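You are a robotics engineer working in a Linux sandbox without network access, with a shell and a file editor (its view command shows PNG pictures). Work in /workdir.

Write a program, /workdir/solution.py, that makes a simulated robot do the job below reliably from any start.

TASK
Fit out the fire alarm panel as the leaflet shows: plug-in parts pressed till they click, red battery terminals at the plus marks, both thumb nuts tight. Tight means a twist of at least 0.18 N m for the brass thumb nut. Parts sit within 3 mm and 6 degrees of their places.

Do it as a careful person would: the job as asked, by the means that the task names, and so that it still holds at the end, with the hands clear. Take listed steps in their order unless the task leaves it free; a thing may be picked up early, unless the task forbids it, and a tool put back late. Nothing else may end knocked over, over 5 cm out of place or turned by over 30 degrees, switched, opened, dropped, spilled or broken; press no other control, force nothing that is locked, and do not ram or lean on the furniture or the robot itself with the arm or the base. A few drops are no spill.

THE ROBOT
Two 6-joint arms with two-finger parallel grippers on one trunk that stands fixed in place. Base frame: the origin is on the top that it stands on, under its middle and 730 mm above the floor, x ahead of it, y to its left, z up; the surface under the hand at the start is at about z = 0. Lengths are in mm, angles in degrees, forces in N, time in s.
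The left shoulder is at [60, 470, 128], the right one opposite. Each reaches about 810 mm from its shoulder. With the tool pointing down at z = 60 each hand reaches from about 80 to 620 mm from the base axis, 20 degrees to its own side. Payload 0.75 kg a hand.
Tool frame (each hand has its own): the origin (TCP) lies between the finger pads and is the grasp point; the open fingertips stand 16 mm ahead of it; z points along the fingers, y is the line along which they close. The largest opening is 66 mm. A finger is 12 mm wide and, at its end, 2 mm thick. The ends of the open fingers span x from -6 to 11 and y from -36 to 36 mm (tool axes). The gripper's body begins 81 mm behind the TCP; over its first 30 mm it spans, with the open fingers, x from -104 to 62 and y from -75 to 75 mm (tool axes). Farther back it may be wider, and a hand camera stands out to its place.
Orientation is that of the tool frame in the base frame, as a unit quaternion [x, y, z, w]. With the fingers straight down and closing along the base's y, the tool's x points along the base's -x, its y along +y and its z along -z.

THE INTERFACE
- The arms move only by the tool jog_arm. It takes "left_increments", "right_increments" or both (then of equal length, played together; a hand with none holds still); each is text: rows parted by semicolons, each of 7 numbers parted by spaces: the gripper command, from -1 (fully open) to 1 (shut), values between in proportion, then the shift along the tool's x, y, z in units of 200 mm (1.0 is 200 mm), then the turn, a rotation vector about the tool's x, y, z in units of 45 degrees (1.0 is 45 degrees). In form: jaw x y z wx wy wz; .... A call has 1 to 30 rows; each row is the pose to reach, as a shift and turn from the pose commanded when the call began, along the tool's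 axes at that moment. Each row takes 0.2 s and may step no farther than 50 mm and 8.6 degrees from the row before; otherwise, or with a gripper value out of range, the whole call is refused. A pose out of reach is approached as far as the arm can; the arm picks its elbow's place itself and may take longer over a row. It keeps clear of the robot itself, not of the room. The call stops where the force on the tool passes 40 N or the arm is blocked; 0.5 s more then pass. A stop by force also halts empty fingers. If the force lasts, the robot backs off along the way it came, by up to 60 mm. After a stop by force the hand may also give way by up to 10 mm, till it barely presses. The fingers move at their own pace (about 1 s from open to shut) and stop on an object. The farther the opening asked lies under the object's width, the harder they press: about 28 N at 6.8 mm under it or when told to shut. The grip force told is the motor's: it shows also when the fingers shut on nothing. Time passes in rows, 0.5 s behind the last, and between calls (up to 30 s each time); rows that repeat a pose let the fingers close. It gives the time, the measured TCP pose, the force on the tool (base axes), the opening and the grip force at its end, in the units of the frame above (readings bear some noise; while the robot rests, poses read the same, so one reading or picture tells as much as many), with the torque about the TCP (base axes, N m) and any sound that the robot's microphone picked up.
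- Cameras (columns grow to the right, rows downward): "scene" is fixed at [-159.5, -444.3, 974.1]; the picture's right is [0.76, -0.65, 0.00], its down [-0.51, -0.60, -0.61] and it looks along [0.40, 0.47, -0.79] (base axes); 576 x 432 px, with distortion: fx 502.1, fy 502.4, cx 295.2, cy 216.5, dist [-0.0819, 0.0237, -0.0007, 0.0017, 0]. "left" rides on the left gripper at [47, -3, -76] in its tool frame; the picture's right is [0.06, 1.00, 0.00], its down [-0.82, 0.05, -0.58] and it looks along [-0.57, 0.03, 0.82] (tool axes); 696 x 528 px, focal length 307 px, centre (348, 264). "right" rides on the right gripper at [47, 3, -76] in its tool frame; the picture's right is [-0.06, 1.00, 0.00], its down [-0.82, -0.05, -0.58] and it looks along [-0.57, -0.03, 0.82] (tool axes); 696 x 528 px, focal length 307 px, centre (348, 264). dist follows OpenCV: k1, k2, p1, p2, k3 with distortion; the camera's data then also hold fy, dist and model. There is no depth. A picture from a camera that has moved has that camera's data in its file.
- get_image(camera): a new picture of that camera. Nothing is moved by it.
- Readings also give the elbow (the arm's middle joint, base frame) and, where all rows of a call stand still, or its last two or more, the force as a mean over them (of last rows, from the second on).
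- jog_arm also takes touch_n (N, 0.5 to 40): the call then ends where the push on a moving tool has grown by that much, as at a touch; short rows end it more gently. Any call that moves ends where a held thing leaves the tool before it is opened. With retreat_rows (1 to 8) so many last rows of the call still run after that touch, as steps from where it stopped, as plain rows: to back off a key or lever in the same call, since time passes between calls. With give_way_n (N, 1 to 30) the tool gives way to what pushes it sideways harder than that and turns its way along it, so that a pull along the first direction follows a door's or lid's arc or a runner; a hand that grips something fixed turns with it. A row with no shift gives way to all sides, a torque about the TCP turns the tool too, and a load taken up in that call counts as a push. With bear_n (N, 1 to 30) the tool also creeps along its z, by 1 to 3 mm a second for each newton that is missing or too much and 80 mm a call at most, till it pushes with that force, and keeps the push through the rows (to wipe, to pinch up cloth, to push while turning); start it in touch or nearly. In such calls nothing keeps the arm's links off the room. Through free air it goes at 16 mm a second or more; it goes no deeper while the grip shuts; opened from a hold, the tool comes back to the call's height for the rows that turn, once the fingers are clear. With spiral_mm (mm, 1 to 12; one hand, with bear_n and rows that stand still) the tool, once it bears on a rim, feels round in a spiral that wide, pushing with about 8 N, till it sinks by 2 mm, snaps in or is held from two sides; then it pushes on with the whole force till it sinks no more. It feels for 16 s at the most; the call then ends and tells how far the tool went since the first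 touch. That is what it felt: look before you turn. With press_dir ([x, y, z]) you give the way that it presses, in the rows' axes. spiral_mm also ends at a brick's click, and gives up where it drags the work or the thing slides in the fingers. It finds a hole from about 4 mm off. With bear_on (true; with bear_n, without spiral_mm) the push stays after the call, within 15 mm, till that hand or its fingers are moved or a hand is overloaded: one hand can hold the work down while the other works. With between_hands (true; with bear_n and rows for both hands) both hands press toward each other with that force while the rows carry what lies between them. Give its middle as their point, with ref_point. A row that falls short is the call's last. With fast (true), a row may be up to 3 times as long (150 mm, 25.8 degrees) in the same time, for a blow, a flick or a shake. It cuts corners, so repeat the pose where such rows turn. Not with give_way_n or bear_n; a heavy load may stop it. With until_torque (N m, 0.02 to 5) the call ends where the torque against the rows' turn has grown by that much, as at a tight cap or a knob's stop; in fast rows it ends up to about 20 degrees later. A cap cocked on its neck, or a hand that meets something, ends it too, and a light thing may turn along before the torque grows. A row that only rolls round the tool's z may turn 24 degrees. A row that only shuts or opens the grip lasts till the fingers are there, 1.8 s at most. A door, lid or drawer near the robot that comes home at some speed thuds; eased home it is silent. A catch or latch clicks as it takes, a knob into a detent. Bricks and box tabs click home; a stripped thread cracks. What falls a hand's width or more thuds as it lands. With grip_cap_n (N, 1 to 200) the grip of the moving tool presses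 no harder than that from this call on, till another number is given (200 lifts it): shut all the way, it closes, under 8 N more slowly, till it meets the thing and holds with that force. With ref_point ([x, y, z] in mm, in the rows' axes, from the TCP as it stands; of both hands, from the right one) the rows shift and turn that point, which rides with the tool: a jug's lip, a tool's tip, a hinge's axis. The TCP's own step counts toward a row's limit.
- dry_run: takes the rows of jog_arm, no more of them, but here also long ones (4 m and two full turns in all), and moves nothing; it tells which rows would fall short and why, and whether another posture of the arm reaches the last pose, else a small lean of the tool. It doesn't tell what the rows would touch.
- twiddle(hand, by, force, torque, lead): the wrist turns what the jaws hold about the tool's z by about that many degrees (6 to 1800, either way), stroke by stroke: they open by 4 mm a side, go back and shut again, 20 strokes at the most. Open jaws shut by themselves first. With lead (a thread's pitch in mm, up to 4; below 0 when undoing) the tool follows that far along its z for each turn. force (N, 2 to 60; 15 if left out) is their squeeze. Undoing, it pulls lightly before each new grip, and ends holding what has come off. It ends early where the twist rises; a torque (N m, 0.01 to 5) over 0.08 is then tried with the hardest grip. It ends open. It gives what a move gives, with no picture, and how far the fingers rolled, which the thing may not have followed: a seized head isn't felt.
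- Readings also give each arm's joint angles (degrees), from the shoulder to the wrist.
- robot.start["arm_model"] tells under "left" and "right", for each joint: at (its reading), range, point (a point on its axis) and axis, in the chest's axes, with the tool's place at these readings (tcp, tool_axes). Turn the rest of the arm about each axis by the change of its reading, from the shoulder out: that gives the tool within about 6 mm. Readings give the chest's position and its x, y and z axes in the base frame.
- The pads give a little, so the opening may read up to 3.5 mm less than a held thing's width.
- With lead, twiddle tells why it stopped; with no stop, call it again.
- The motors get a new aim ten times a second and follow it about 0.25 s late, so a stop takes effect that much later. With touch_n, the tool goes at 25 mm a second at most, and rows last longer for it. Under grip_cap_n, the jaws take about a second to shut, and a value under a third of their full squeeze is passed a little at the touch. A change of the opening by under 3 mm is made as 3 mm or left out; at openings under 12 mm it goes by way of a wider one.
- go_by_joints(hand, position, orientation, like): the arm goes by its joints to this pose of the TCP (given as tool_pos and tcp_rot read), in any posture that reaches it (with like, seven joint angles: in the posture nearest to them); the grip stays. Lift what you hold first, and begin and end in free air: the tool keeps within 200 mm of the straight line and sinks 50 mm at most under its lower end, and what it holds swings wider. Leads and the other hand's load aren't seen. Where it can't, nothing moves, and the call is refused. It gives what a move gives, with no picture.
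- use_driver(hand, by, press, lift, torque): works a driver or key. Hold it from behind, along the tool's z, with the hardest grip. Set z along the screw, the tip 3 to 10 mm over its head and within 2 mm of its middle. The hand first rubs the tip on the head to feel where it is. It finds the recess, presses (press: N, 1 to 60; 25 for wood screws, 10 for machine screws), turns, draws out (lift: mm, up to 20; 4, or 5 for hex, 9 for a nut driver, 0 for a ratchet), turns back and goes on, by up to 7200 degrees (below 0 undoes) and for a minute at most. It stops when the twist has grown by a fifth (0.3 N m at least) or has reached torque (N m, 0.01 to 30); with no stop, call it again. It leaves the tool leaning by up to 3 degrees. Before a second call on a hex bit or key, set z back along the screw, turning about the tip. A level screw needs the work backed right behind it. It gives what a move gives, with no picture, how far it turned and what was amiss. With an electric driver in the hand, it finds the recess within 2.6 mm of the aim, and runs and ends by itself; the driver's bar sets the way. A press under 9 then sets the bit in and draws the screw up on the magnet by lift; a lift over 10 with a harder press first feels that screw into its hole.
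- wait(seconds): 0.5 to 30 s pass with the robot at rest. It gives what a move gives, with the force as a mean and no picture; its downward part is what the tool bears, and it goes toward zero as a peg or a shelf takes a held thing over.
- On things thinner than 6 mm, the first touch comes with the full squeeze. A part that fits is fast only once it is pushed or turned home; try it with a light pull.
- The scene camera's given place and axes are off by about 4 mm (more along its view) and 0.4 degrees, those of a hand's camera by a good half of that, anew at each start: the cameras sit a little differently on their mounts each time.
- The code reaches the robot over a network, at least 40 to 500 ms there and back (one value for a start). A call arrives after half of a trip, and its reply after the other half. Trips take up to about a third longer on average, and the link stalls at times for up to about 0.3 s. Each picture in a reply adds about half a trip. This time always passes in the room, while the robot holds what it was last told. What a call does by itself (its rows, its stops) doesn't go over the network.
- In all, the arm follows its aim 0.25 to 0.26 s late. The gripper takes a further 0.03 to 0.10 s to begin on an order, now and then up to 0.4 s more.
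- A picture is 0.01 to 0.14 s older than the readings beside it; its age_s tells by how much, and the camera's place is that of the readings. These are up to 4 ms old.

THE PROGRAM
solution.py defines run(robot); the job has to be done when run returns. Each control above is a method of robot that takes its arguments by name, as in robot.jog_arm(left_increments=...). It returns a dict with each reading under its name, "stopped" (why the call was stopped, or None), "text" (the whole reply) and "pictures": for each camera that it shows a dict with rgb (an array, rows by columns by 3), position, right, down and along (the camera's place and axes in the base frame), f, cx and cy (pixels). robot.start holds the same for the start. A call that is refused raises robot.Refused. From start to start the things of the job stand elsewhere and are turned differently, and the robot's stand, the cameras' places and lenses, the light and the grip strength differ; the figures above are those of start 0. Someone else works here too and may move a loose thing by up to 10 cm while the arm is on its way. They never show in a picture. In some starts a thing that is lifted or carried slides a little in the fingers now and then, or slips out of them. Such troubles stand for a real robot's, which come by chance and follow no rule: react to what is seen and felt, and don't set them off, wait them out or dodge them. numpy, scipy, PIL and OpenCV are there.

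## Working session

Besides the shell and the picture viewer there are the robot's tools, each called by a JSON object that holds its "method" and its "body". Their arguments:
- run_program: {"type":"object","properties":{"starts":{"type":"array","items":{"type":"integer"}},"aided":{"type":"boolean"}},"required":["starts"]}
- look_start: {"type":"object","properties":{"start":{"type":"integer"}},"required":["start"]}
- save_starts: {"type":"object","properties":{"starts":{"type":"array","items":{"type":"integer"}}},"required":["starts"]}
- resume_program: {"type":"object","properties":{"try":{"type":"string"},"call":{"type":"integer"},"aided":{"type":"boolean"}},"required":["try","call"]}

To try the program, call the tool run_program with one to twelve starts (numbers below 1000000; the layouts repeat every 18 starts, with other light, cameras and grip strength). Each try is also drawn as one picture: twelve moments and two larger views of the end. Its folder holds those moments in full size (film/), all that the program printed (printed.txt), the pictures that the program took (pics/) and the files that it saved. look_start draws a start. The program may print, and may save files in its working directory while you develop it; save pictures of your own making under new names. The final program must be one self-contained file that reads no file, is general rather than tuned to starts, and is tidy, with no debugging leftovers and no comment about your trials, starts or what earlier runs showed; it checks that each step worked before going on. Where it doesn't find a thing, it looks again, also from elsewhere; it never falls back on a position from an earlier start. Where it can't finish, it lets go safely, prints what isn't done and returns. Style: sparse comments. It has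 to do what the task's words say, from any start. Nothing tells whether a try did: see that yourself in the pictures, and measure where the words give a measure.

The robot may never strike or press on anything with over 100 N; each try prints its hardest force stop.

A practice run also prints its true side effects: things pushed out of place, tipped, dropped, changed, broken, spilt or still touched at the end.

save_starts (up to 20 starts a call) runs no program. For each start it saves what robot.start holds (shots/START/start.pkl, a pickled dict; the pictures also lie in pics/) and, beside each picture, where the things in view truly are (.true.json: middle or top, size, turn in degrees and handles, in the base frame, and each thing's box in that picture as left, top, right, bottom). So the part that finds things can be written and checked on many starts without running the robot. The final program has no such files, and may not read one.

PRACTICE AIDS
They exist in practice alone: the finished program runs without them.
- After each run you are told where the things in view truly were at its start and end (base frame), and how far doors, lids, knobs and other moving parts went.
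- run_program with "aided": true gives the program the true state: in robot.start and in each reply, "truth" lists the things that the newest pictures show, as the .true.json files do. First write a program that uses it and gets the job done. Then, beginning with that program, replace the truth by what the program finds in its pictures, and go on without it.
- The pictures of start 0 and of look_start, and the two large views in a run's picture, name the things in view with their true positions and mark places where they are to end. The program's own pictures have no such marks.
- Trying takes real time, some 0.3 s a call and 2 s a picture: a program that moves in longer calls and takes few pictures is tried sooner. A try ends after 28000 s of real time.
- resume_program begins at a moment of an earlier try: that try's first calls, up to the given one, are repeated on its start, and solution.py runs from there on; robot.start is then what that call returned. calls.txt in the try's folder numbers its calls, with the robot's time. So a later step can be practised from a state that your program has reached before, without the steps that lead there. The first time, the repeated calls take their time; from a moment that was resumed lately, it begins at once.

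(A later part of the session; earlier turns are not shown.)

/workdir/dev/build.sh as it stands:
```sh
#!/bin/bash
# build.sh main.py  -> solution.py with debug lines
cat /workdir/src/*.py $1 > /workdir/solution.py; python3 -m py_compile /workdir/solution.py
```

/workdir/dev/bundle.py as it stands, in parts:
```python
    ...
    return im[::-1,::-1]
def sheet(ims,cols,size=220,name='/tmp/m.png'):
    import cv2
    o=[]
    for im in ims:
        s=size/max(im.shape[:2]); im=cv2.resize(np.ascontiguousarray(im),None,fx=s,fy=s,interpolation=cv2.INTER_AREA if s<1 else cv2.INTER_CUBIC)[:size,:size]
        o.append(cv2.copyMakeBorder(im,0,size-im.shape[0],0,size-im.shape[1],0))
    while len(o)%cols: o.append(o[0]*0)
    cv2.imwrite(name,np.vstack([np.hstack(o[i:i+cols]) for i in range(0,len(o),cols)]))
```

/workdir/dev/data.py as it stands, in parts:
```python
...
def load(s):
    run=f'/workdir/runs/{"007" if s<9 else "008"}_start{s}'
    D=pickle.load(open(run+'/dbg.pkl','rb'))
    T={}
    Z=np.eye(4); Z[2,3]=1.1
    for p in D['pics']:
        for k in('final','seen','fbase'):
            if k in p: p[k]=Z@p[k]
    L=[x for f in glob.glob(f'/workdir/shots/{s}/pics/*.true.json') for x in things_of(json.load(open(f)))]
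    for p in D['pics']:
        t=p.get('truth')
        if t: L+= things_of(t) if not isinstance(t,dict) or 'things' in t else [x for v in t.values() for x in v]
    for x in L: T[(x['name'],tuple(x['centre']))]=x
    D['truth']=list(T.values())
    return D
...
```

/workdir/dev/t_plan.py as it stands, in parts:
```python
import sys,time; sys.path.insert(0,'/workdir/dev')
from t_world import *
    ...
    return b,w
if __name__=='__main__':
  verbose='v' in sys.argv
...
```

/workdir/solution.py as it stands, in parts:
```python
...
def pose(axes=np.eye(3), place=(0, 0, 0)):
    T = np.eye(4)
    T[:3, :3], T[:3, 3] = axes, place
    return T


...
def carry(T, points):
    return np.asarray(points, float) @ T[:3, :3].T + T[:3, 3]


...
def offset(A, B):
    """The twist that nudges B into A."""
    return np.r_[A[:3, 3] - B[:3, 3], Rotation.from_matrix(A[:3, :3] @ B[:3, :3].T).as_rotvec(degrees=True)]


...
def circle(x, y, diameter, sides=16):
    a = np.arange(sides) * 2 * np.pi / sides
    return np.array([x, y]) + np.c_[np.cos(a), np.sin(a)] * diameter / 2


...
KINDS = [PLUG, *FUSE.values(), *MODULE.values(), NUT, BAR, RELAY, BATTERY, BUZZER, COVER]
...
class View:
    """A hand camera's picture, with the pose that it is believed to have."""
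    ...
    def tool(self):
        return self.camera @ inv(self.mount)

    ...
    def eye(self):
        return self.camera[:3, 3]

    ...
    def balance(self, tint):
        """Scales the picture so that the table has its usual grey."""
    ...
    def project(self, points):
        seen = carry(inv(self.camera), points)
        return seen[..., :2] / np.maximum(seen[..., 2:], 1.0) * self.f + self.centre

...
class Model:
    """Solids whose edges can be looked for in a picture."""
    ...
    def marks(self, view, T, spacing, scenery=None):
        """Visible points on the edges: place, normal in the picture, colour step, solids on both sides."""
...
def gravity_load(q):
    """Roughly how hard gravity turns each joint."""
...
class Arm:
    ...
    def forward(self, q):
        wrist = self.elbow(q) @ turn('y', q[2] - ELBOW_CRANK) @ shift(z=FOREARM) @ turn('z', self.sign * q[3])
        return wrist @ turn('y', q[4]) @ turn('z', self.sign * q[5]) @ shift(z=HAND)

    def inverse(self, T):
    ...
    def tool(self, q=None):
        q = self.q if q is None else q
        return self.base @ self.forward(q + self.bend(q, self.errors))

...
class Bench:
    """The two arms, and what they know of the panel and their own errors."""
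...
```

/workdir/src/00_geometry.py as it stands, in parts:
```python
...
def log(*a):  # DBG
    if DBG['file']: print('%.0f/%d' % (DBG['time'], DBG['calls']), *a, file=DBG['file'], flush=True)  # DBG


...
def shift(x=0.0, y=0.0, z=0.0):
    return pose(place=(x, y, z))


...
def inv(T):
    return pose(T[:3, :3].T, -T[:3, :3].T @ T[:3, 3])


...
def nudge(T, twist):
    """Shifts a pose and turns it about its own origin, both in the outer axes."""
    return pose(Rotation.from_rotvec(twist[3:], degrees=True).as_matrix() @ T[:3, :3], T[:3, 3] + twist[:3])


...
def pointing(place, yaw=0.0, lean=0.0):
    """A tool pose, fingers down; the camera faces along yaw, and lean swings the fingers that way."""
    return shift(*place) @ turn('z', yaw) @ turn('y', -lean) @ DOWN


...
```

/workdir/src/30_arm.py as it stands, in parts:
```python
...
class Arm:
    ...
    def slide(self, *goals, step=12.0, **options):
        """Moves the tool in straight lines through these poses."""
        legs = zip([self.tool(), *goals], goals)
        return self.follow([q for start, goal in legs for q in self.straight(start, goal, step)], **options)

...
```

View /workdir/runs/009_start0/film.png

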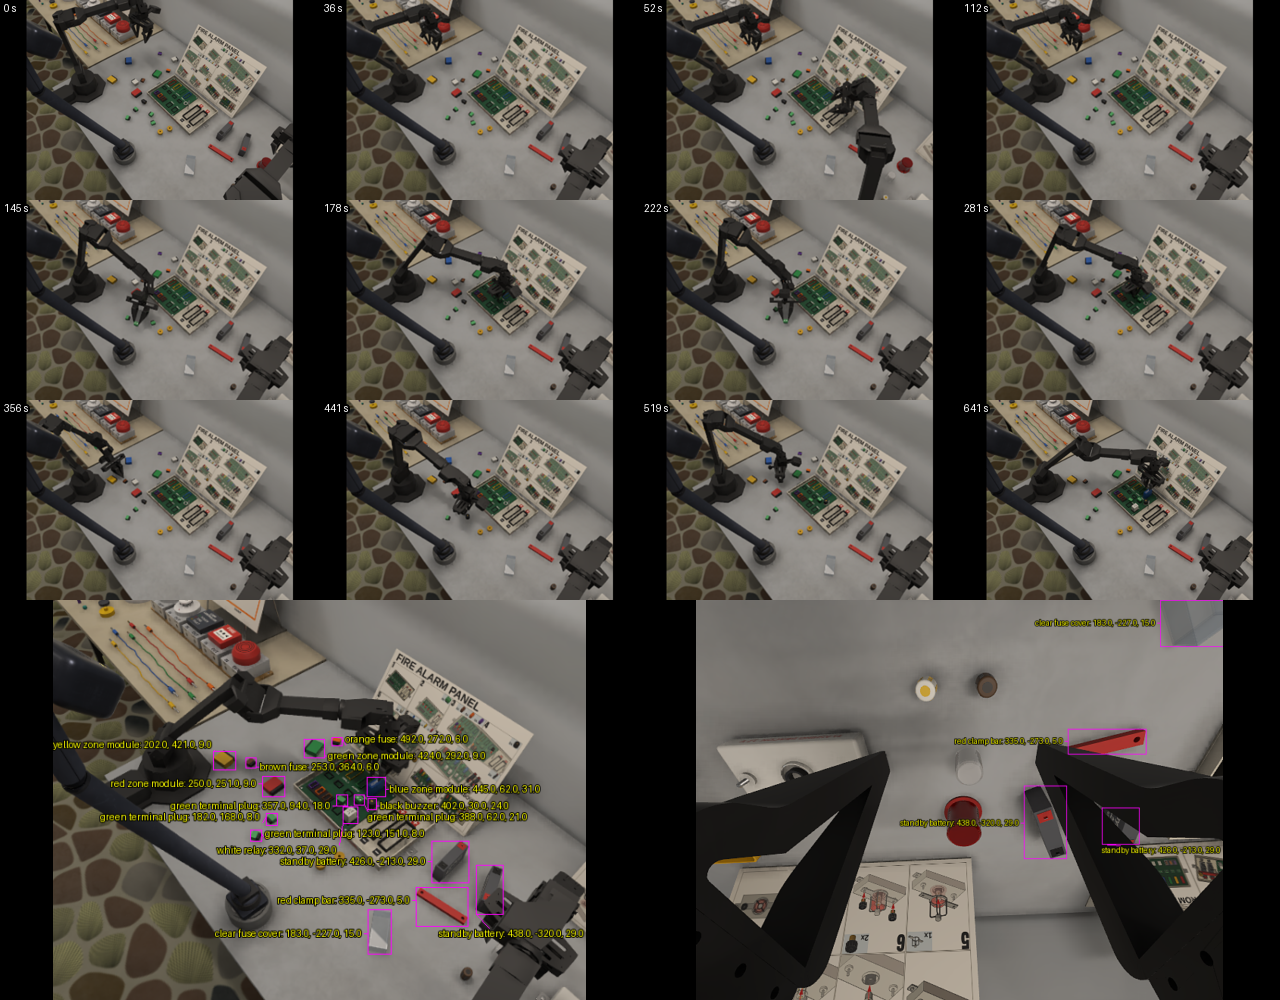

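```bash
cd /workdir; grep "   press " runs/009_start0/log.txt | sed 's/.*since the first touch//; s/chest[^|]*|//g' | cut -c1-500; sed -n '/^PLAN\|PLAN/,$p' runs/009_start0/log.txt | head -42 | grep -v "press "| cut -c1-200; cat > dev/show.py <<'E'
# show.py run idx... : pictures with in-hand overlay (magenta fit, cyan guess)
import sys; sys.path.insert(0,'/workdir/dev')
from data import *
import solution as S, cv2
from solution import *
def load_run(r):
    r=glob.glob(f'/workdir/runs/{r}*')[0]; return pickle.load(open(r+'/dbg.pkl','rb'))
def vw(p,key='camera'):
    v=S.View(p['pic'],p.get(key,p['camera']),p['mount'],p['gap']); v.balance(p['tint']); return v
def dots(im,v,model,T,col,k,o):
    pts=model.marks(v,T,3)[0]
    for q in (v.project(carry(T,pts))-o+.5)*k-.5: cv2.circle(im,tuple(np.round(q).astype(int)),0,col,-1)
if __name__=='__main__':
    a=sys.argv[1:]; full='f' in a; a=[x for x in a if x!='f']
    D=load_run(a[0]); ims=[]
    for i in map(int,a[1:]):
        p=D['pics'][i]; v=vw(p); (x0,y0,x1,y1),k=((0,0,696,528),.72) if full else ((218,70,478,330),1.45)
        im=cv2.resize(np.clip(255*(np.clip(v.image[y0:y1,x0:x1,::-1],0,255)/255)**0.75,0,255).astype(np.uint8),None,fx=k,fy=k,interpolation=cv2.INTER_CUBIC)
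        if 'held' in p:
            m=Model(KINDS[p['held'][0]].solids); dots(im,v,m,v.tool@p['guess'],(255,255,0),k,np.array([x0,y0])); dots(im,v,m,v.tool@p['held'][1],(255,0,255),k,np.array([x0,y0]))
        im=np.ascontiguousarray(im[::-1,::-1]); cv2.putText(im,str(i),(4,16),0,.55,(0,255,255),1); ims.append(im)
    c=min(3 if full else 4,len(ims))
    while len(ims)%c: ims.append(ims[0]*0)
    cv2.imwrite('/tmp/m.png',np.vstack([np.hstack(ims[i:i+c]) for i in range(0,len(ims),c)]))
E
python3 dev/show.py 009 18 19 20 23 25 26 40 41 47 48 54 55
```

```text
: [-4.4, 4.8, -5.9] |   heard: snap | stopped in row 2 (left hand): it sank and bears again, or is held from two sides; the commanded pose is now the measured one
: [-4.0, -0.3, -0.8] |  chest axes: [[1.0, 0.0, 0.0001], [0.0, 1.0, 0.0], [-0.0001, 0.0, 1.0]]
: [-1.6, 2.4, -4.4] |   stopped in row 2 (left hand): it sank and bears again, or is held from two sides; the commanded pose is now the measured one
: [-2.2, 1.5, -4.1] |  chest axes: [[1.0, 0.0, 0.0001], [0.0, 1.0, 0.0], [-0.0001, 0.0, 1.0]]
: [0.2, 0.4, -0.2] |  chest axes: [[1.0, 0.0, 0.0001], [0.0, 1.0, 0.0], [-0.0001, 0.0, 1.0]]
115/34 PLAN terminal plug left cost 2.2 21.0 35.0 [-165.04   45.26    7.5 ] (0, 1, 0) -> [-270.   14.    0.] False [ 70.  47.  65.  -8. 104.  -6.] [  58.   28.  112.   59.   67. -134.]
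115/34    way 0 0
120/35    way 0 0
127/37    hover 15 [0.91 0.95 1.   0.02] [ 0.23 -3.67  0.85 -0.28 -0.14 -0.51]
134/38       settle [ 0.06 -0.37  1.41 -0.29 -0.01 -0.3 ]
135/39       settle [-0.11  0.04  0.5   0.36 -0.11  0.05]
135/39    at grip [-0.11  0.04  0.5   0.36 -0.11  0.05] [ 1.6 -4.  -0.9]
136/40    gap 20.0 21.0
138/41    way 70 0
146/44    in hand 16 [ 0.94  0.99  0.82 -0.  ] [ 0.24 -0.11  0.68 -0.05  0.4  -0.13]
149/45    put [-0.34  1.38 -1.65 -0.2  -0.17  0.12] [-0.6  1.8  0.6]
152/47 PLAN terminal plug left cost 0.1 15.0 29.0 [-270.    14.    10.5] (0, 0, 1) -> [-2.  12.   9.8] True [ 83.  21. 101.  -4.  58.  22.] [ 53.  41.  65.  -4.  75. -38.]
152/47    way 0 0
159/49    hover 17 [0.7  0.79 1.   0.08] [ 1.77 -1.44  1.88 -0.    0.03 -1.12]
169/50       settle [ 2.35 -1.19  1.03 -0.22 -0.26  0.04]
170/51       settle [-1.25  1.85 -0.54  0.19  0.43  0.4 ]
171/52    at grip [ 0.02 -0.62  1.44 -0.15 -0.15 -0.12] [-0.2 -2.5 -1.4]
172/53    gap 14.0 15.0
174/54    way 70 0
178/56    in hand 18 [ 0.46  0.62  0.81 -0.  ] [ 5.02  0.14  0.69 -0.21  8.63 -0.08]
178/56    panel 18 left 0.82 953 doubt 0.7 tool [-0.49  0.21 -0.57  0.12 -0.09  0.01]
178/56    line up [-0.04 -0.15 -9.62 -0.11 -0.1  -0.19]
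180/57       settle [ 0.01 -0.04  0.89  0.01  0.22 -0.16]
181/58       settle [ 0.62  0.13  1.05 -0.2  -0.18  0.35]
182/60    in hand 19 [ 0.35  0.53  0.53 -0.  ] [ 6.92  7.56 -8.69 -1.17  2.24  1.19]
182/60    panel 19 left 0.77 962 doubt 0.7 tool [-0.7   0.37 -0.41  0.09 -0.05 -0.  ]
182/60    line up [ 0.92  0.71  1.84  0.2  -0.32  0.11]
184/61       settle [-0.13 -0.56 -0.34 -0.11  0.17 -0.13]
184/62    in hand 20 [ 0.27  0.57  0.68 -0.  ] [3.89 5.2  2.25 0.59 6.7  0.17]
184/62    panel 20 left 0.78 955 doubt 0.7 tool [-0.63  0.22 -0.36  0.12 -0.07  0.03]
184/62    line up [-1.19 -0.21 -0.84 -0.1   0.18 -0.13]
186/63       settle [-0.15  0.62 -1.77  0.2   0.03  0.01]
187/64       settle [ 1.18 -0.87  1.33  0.03 -0.12 -0.03]
197/66    pressed [-0.89  1.81 -1.81 -0.34 -1.11  0.69]
200/69    panel 21 left 0.86 968 doubt 0.7 tool [-0.64  0.08 -0.67  0.09 -0.08  0.  ]
200/69    seated 21 [ 0.99  0.77  1.   -0.  ] [-0.29  0.29  1.58 -0.77  0.01  0.94]
200/69 PLAN terminal plug left cost 1.1 21.0 35.0 [-189.18   -0.26    7.5 ] (0, 1, 0) -> [-220.   14.    0.] False [ 80.  54.  52. -20. 109. -25.] [  54.   23.  119.   67.   55. -131.]
200/69    way 0 0
205/71    hover 22 [0.96 0.95 1.   0.02] [ 0.07 -4.13  1.97 -0.32 -0.   -0.32]
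210/72       settle [-2.6  -0.53  2.13 -0.46 -0.12 -0.4 ]
211/73       settle [-0.59 -0.44 -0.49  0.27 -0.22 -0.09]
```

View /tmp/m.png

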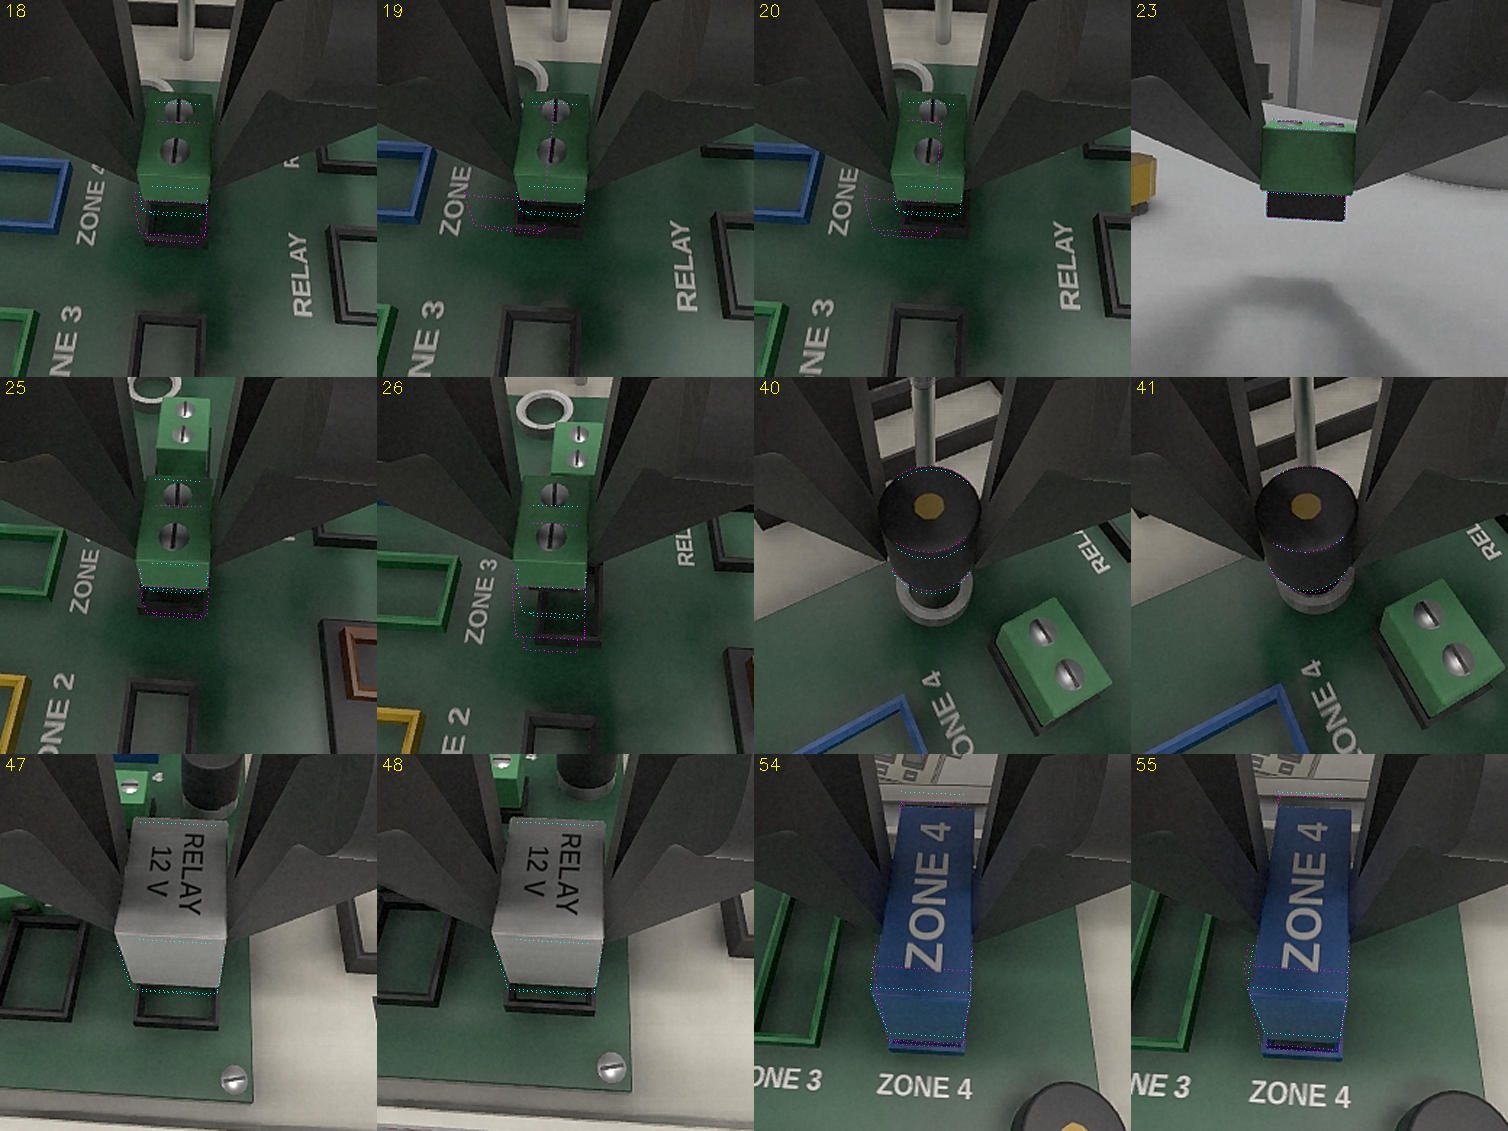

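```bash
cd /workdir
sed -n '60,64p' runs/009_start0/calls.txt | cut -c1-400; ls runs/005_start0 runs/004_start0; python3 - <<'E'
import pickle,numpy as np
L=pickle.load(open('/workdir/runs/005_start0/log.pkl','rb')); print(len(L)); 
for l in L[:3]: print({k:(v if not hasattr(v,'shape') and not isinstance(v,dict) else type(v)) for k,v in l.items()})
E
cat dev/base.py | tail -42
```

```text
60 184.2 s get_image
61 185.6 s jog_arm
62 186.8 s jog_arm
63 188.0 s jog_arm
64 197.3 s jog_arm
runs/004_start0:
calls.txt
film
film.png
log.pkl
p
pics
printed.txt
solution.py

runs/005_start0:
calls.txt
film
film.png
log.pkl
p
pics
printed.txt
solution.py
139
{'kind': 'move', 'side': 'left', 'cp': <class 'numpy.ndarray'>, 'cR': <class 'numpy.ndarray'>, 'r': <class 'dict'>}
{'kind': 'move', 'side': 'left', 'cp': <class 'numpy.ndarray'>, 'cR': <class 'numpy.ndarray'>, 'r': <class 'dict'>}
{'kind': 'move', 'side': 'left', 'cp': <class 'numpy.ndarray'>, 'cR': <class 'numpy.ndarray'>, 'r': <class 'dict'>}
    psi=np.degrees(np.arctan2(w[1],w[0]))
    e=np.degrees(np.arccos((d*d-UP**2-FORE**2)/(2*UP*FORE)))
    a=np.degrees(np.arctan2(np.hypot(*w[:2]),w[2])-np.arccos((d*d+UP**2-FORE**2)/(2*d*UP)))
    M=(rot('z',psi)@rot('y',a+e)).T@R
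    return np.array([s*psi,a-OFF,e+OFF,s*np.degrees(np.arctan2(M[1,2],M[0,2])),np.degrees(np.arccos(M[2,2])),s*np.degrees(np.arctan2(M[2,1],-M[2,0]))])
def ok(side,p,R):
    q=ik(side,p,R)
    return q is not None and (q>LIM[:,0]+2).all() and (q<LIM[:,1]-2).all() and q[2]>20
LOG=[]
class Hand:
    def __init__(s,robot,side):
        s.robot,s.side=robot,side; s.read(robot.start); s.cp,s.cR=s.p.copy(),s.R.copy(); s.g=-1
    def read(s,r):
        s.r=r; s.p=np.array(r[s.side+'_tool_pos'],float); s.R=Rot.from_quat(r[s.side+'_tcp_rot']).as_matrix()
        s.F=np.array(r[s.side+'_contact_force']); s.gap=r[s.side+'_finger_gap']; s.q=np.delete(r[s.side+'_joint angles'],2)
    def rows(s,p,R,g,step=30,dstep=8,hold=0):
        d=s.cR.T@(p-s.cp); w=Rot.from_matrix(s.cR.T@R).as_rotvec(degrees=True)
        n=int(max(1,np.ceil(np.linalg.norm(d)/step),np.ceil(np.linalg.norm(w)/dstep)))
        ts=list(np.arange(1,n+1)/n)+[1]*hold
        return '; '.join(' '.join('%.5f'%v for v in [g,*(d*t/200),*(w*t/45)]) for t in ts)
    def move(s,p=None,R=None,g=None,step=30,dstep=8,hold=0,**kw):
        p=s.cp if p is None else np.array(p,float); R=s.cR if R is None else R
        if g is not None: s.g=g
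        r=s.robot.jog_arm(**{s.side+'_increments':s.rows(p,R,s.g,step,dstep,hold)},**kw)
        s.read(r); s.cp,s.cR=p.copy(),R.copy()
        qc=ik(s.side,p,R)
        print(s.side[0],'t',r['time_s'],'cmd',p.round(1),'err',(s.p-p).round(1),'F',s.F,'gap',s.gap,'dq',None if qc is None else (s.q-qc).round(2),r['stopped'])
        LOG.append(dict(kind='move',side=s.side,cp=p,cR=R,r={k:v for k,v in r.items() if k!='pictures'}))
        return r
    def look(s):
        r=s.robot.get_image(camera=s.side); pic=r['pictures'][s.side]
        LOG.append(dict(kind='pic',side=s.side,pic=pic,p=s.p,R=s.R,q=s.q,gap=s.gap,truth=r.get('truth')))
        return pic
    def view(s,pt,dist,yaw=0,tilt=0,ray=(-47,0,84)):
        R=rot('z',yaw)@rot('y',-tilt)@DOWN
        ray=np.array(ray)/np.linalg.norm(ray)
        p=np.array(pt,float)-R@ray*dist-R@[47,0,-76]
        if not ok(s.side,p,R): print('unreachable',pt,dist,yaw,tilt); return
        if np.linalg.norm(p-s.cp)>60 or True:
            s.move(p,R,hold=1)
        return s.look()
def save(): pickle.dump(LOG,open('log.pkl','wb'))
```

```bash
cd /workdir; cat > /tmp/k.py <<'E'
import sys; sys.path.insert(0,'/workdir'); import pickle,numpy as np
from solution import *
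r=type('R',(),{})(); r.start=pickle.load(open('/workdir/shots/0/start.pkl','rb')); b=Bench(r)
rows=[]
for run in ('004','005'):
  last={}
  for l in pickle.load(open(f'/workdir/runs/{run}_start0/log.pkl','rb')):
    if l['kind']!='move' or l['r']['stopped']: continue
    a=b.left if l['side']=='left' else b.right; R=l['r']; s=l['side']
    q=a.inverse(pose(Rotation.from_quat(R[s+'_tcp_rot']).as_matrix(),R[s+'_tool_pos'])); qc=a.inverse(pose(l['cR'],l['cp']))
    J=np.array([offset(a.forward(q+d),a.forward(q))/0.01 for d in np.eye(6)*0.01]).T
    tau=(J[:3].T@np.array(R[s+'_contact_force']))/1000*180/np.pi+J[3:].T@np.array(R[s+'_ft_torque'])
    if np.abs(qc-q).max()<3 and s in last: rows.append((s=='left',qc-q,tau,gravity_load(q),q-last[s],q,np.delete(R[s+'_joint angles'],2)))
    last[s]=q
left,e,tau,g,mv,q,qr=map(np.array,zip(*rows)); print(len(e),left.sum())
for j in range(6):
  for m in (left,~left):
    if m.sum()<10: continue
    A=np.c_[e[m,j],g[m,j],np.ones(m.sum())]; c,*_=np.linalg.lstsq(A,tau[m,j],rcond=None); print(j,'tau = %.3f*e + %.3f*g + %.3f'%tuple(c),'rms %.3f'%(A@c-tau[m,j]).std(),'of %.3f'%tau[m,j].std(),' e sd %.2f'%e[m,j].std())
print(np.sort(q[left,0]%1)[:30].round(3)); print((q-qr).std(0))
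import matplotlib
E
python3 /tmp/k.py 2>&1 | grep -v Trace
```

```text
161 115
0 tau = 0.162*e + 0.000*g + 0.007 rms 0.238 of 0.240  e sd 0.19
0 tau = -0.120*e + 0.000*g + -0.019 rms 0.289 of 0.290  e sd 0.15
1 tau = -0.227*e + 0.022*g + 0.051 rms 0.359 of 0.393  e sd 0.68
1 tau = 0.007*e + 0.303*g + -0.201 rms 0.350 of 0.367  e sd 0.65
2 tau = -0.751*e + 1.518*g + -1.396 rms 0.523 of 0.672  e sd 0.56
2 tau = -0.954*e + 3.389*g + -3.287 rms 0.706 of 0.890  e sd 0.56
3 tau = -0.040*e + -0.036*g + 0.003 rms 0.107 of 0.107  e sd 0.27
3 tau = -0.085*e + -0.108*g + 0.066 rms 0.097 of 0.098  e sd 0.25
4 tau = 0.254*e + -0.078*g + -0.073 rms 0.427 of 0.438  e sd 0.40
4 tau = -0.067*e + -1.248*g + 0.231 rms 0.619 of 0.647  e sd 0.33
5 tau = 0.009*e + 0.000*g + 0.002 rms 0.021 of 0.021  e sd 0.29
5 tau = -0.011*e + 0.000*g + -0.012 rms 0.023 of 0.023  e sd 0.35
[0.   0.01 0.01 0.01 0.03 0.04 0.05 0.07 0.07 0.07 0.08 0.08 0.09 0.09 0.1  0.1  0.1  0.13 0.13 0.13 0.13 0.15 0.15 0.16 0.17 0.17 0.19 0.19 0.2  0.2 ]
[0.04 0.06 0.09 0.06 0.08 0.08]
  File "/tmp/k.py", line 21, in <module>
    import matplotlib
ModuleNotFoundError: No module named 'matplotlib'
```

```bash
cd /workdir; cat > dev/main_stiff.py <<'E'
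def run(robot):
    b=Bench(robot); a=b.left; L=[]; cmd=[a.forward(a.q)]; old=a.jog
    def jog(rows,**o):
        cmd[0]=cmd[0]@nudge(np.eye(4),rows[-1]); r=old(rows,**o)
        if a.stopped: print(a.stopped); cmd[0]=a.forward(a.q)
        L.append(dict(tag=tag[0],q=a.q,qc=a.inverse(cmd[0]),F=a.force,M=r['left_ft_torque'],mean=r.get('left_mean force'))); return r
    tag=['go']; a.jog=jog; a.opening=0
    def to(qc,n=1): a.jog([offset(inv(cmd[0])@a.forward(qc),np.eye(4))]*n)
    print(robot.dry_run(left_increments='-1 0.7 0.1 1.2 0 0 0')['text'][-400:])
    for k,p in enumerate(((330,410,0),(560,520,0),(150,40,0))):
        tag[0]='go'; a.slide(pointing((p[0],p[1],120)),pointing((p[0],p[1],60)),step=25); q0=a.inverse(cmd[0]); tag[0]='ramp%d'%k
        for d in np.r_[np.arange(0.12,1.5,0.12),np.arange(1.32,-0.7,-0.12),np.arange(-0.48,0.9,0.12)]: to(q0+d*np.array([0.4,-1,-1,0.7,0.7,0.7]))
        tag[0]='go'; a.slide(pointing((p[0],p[1],40)),pointing((p[0],p[1],24))); T0=cmd[0].copy(); tag[0]='press%d'%k
        for d in (*range(2,34,2),26,18,10,2):
            to(a.inverse(shift(z=-d)@T0),2)
            if a.force[2]>27: break
        tag[0]='go'; to(a.inverse(shift(z=10)@T0)); a.slide(pointing((p[0],p[1],120)),step=25)
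    pickle.dump(L,open('L.pkl','wb'))
E
dev/build.sh dev/main_stiff.py
```

```text
(no output)
```

{"method": "run_program", "body": {"starts": [0]}}

```text
start 0: the program ran to its end; ended at 234 s after 183 calls; force stops 0; side effects: none; picture: runs/010_start0/film.png
truly, at the start (base frame, mm): standby battery middle [426.0, -213.0, 29.0], turned -86.0 degrees; standby battery middle [438.0, -320.0, 29.0], turned 113.0 degrees; red clamp bar middle [335.0, -273.0, 5.0], turned -78.0 degrees; red zone module middle [250.0, 251.0, 9.0], turned -86.0 degrees; green terminal plug middle [123.0, 151.0, 8.0], turned -147.0 degrees; yellow zone module middle [202.0, 421.0, 9.0], turned 10.0 degrees; green terminal plug middle [225.0, 95.0, 8.0], turned 14.0 degrees; green zone module middle [424.0, 292.0, 9.0], turned 109.0 degrees; green terminal plug middle [182.0, 168.0, 8.0], turned 94.0 degrees; blue zone module middle [361.0, 490.0, 9.0], turned 147.0 degrees; green terminal plug middle [201.0, 49.0, 8.0], turned -13.0 degrees; purple fuse middle [553.0, 421.0, 6.0], turned 35.0 degrees; orange fuse middle [492.0, 272.0, 6.0], turned -148.0 degrees; brown fuse middle [333.0, 308.0, 6.0], turned 118.0 degrees; white relay middle [288.0, 320.0, 11.0], turned 90.0 degrees; white relay middle [582.0, 315.0, 11.0], turned -14.0 degrees
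truly, at the end (base frame, mm): standby battery middle [426.0, -213.0, 29.0], turned -86.0 degrees; standby battery middle [438.0, -320.0, 29.0], turned 113.0 degrees; red clamp bar middle [335.0, -273.0, 5.0], turned -78.0 degrees; green terminal plug middle [123.0, 151.0, 8.0], turned -147.0 degrees; yellow zone module middle [202.0, 421.0, 9.0], turned 10.0 degrees; green zone module middle [424.0, 292.0, 9.0], turned 109.0 degrees; blue zone module middle [361.0, 490.0, 9.0], turned 147.0 degrees; green terminal plug middle [201.0, 49.0, 8.0], turned -13.0 degrees; purple fuse middle [553.0, 421.0, 6.0], turned 35.0 degrees; orange fuse middle [492.0, 272.0, 6.0], turned -148.0 degrees; brown fuse middle [333.0, 308.0, 6.0], turned 118.0 degrees; white relay middle [288.0, 320.0, 11.0], turned 90.0 degrees; white relay middle [582.0, 315.0, 11.0], turned -14.0 degrees; clear fuse cover middle [183.0, -227.0, 15.0], turned -141.0 degrees; brass thumb nut middle [193.0, -16.0, 9.0], turned -80.0 degrees; brass thumb nut middle [239.0, -31.0, 9.0], turned 170.0 degrees
every row is in reach
```

```bash
cd /workdir && ls -la . src dev runs | head -120 && wc -l src/*.py
```

```text
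.:
total 120
drwxr-xr-x  9 agent agent  4096 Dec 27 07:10 .
drwxr-xr-x 22 root  root   4096 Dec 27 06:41 ..
drwxr-xr-x  2 agent agent  4096 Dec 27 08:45 __pycache__
drwxr-xr-x  2 agent agent  4096 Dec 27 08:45 dev
drwxr-xr-x  2 agent agent  4096 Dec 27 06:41 pics
drwxr-xr-x 29 agent agent  4096 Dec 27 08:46 runs
drwxr-xr-x 20 agent agent  4096 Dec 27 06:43 shots
-rw-r--r--  1 agent agent 81472 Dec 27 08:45 solution.py
drwxr-xr-x  2 agent agent  4096 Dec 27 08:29 src
drwxr-xr-x  3 agent agent  4096 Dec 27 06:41 start0

dev:
total 104
drwxr-xr-x 2 agent agent 4096 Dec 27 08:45 .
drwxr-xr-x 9 agent agent 4096 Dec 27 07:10 ..
-rw-r--r-- 1 agent agent 3408 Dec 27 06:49 base.py
-rwxr-xr-x 1 agent agent  156 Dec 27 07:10 build.sh
-rw-r--r-- 1 agent agent 3841 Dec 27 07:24 bundle.py
-rw-r--r-- 1 agent agent 1476 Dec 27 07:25 data.py
-rw-r--r-- 1 agent agent 6170 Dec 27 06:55 edge0.py
-rw-r--r-- 1 agent agent 2215 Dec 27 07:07 fitfinger.py
-rw-r--r-- 1 agent agent 3392 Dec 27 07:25 fitmisc.py
-rw-r--r-- 1 agent agent 3088 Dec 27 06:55 fitpanel.py
-rw-r--r-- 1 agent agent 2193 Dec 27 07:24 fitparts.py
-rw-r--r-- 1 agent agent  313 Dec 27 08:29 main_part.py
-rw-r--r-- 1 agent agent 1279 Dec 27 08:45 main_stiff.py
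-rw-r--r-- 1 agent agent  784 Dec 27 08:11 main_survey.py
-rw-r--r-- 1 agent agent  839 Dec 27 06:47 mont.py
-rw-r--r-- 1 agent agent 1484 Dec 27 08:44 show.py
-rw-r--r-- 1 agent agent  761 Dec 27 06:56 t1.py
-rw-r--r-- 1 agent agent 1335 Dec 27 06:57 t2.py
-rw-r--r-- 1 agent agent  954 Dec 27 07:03 t3.py
-rw-r--r-- 1 agent agent 2301 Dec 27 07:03 t4.py
-rw-r--r-- 1 agent agent 1557 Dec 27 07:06 t5.py
-rw-r--r-- 1 agent agent 1845 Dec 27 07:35 t_det.py
-rw-r--r-- 1 agent agent 2044 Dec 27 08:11 t_plan.py
-rw-r--r-- 1 agent agent 1618 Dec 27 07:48 t_world.py
-rw-r--r-- 1 agent agent  760 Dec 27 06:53 util.py

runs:
total 116
drwxr-xr-x 29 agent agent 4096 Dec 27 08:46 .
drwxr-xr-x  9 agent agent 4096 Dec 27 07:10 ..
drwxr-xr-x  3 agent agent 4096 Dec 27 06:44 002_start1
drwxr-xr-x  4 agent agent 4096 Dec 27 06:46 003_start0
drwxr-xr-x  5 agent agent 4096 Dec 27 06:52 004_start0
drwxr-xr-x  5 agent agent 4096 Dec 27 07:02 005_start0
drwxr-xr-x  4 agent agent 4096 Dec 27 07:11 006_start0
drwxr-xr-x  4 agent agent 4096 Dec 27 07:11 006_start1
drwxr-xr-x  4 agent agent 4096 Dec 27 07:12 006_start2
drwxr-xr-x  4 agent agent 4096 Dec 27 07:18 007_start0
drwxr-xr-x  4 agent agent 4096 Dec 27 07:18 007_start1
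drwxr-xr-x  4 agent agent 4096 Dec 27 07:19 007_start2
drwxr-xr-x  4 agent agent 4096 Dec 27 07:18 007_start3
drwxr-xr-x  4 agent agent 4096 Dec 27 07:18 007_start4
drwxr-xr-x  4 agent agent 4096 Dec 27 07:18 007_start5
drwxr-xr-x  4 agent agent 4096 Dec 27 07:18 007_start6
drwxr-xr-x  4 agent agent 4096 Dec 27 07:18 007_start7
drwxr-xr-x  4 agent agent 4096 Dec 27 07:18 007_start8
drwxr-xr-x  4 agent agent 4096 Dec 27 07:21 008_start10
drwxr-xr-x  4 agent agent 4096 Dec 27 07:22 008_start11
drwxr-xr-x  4 agent agent 4096 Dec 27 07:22 008_start12
drwxr-xr-x  4 agent agent 4096 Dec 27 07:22 008_start13
drwxr-xr-x  4 agent agent 4096 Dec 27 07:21 008_start14
drwxr-xr-x  4 agent agent 4096 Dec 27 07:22 008_start15
drwxr-xr-x  4 agent agent 4096 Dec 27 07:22 008_start16
drwxr-xr-x  4 agent agent 4096 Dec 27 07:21 008_start17
drwxr-xr-x  4 agent agent 4096 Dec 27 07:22 008_start9
drwxr-xr-x  4 agent agent 4096 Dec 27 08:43 009_start0
drwxr-xr-x  4 agent agent 4096 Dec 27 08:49 010_start0

src:
total 108
drwxr-xr-x 2 agent agent  4096 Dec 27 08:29 .
drwxr-xr-x 9 agent agent  4096 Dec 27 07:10 ..
-rw-r--r-- 1 agent agent  3997 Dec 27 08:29 00_geometry.py
-rw-r--r-- 1 agent agent  7046 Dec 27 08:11 10_things.py
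-rw-r--r-- 1 agent agent 13104 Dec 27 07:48 20_edges.py
-rw-r--r-- 1 agent agent  8703 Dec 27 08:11 25_detect.py
-rw-r--r-- 1 agent agent 12492 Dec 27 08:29 30_arm.py
-rw-r--r-- 1 agent agent  8409 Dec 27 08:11 40_world.py
-rw-r--r-- 1 agent agent 12278 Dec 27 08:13 50_plan.py
-rw-r--r-- 1 agent agent  5872 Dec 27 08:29 60_setup.py
-rw-r--r-- 1 agent agent  8292 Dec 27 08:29 70_job.py
  129 src/00_geometry.py
  137 src/10_things.py
  230 src/20_edges.py
  153 src/25_detect.py
  263 src/30_arm.py
  150 src/40_world.py
  219 src/50_plan.py
  110 src/60_setup.py
  158 src/70_job.py
 1549 total
```

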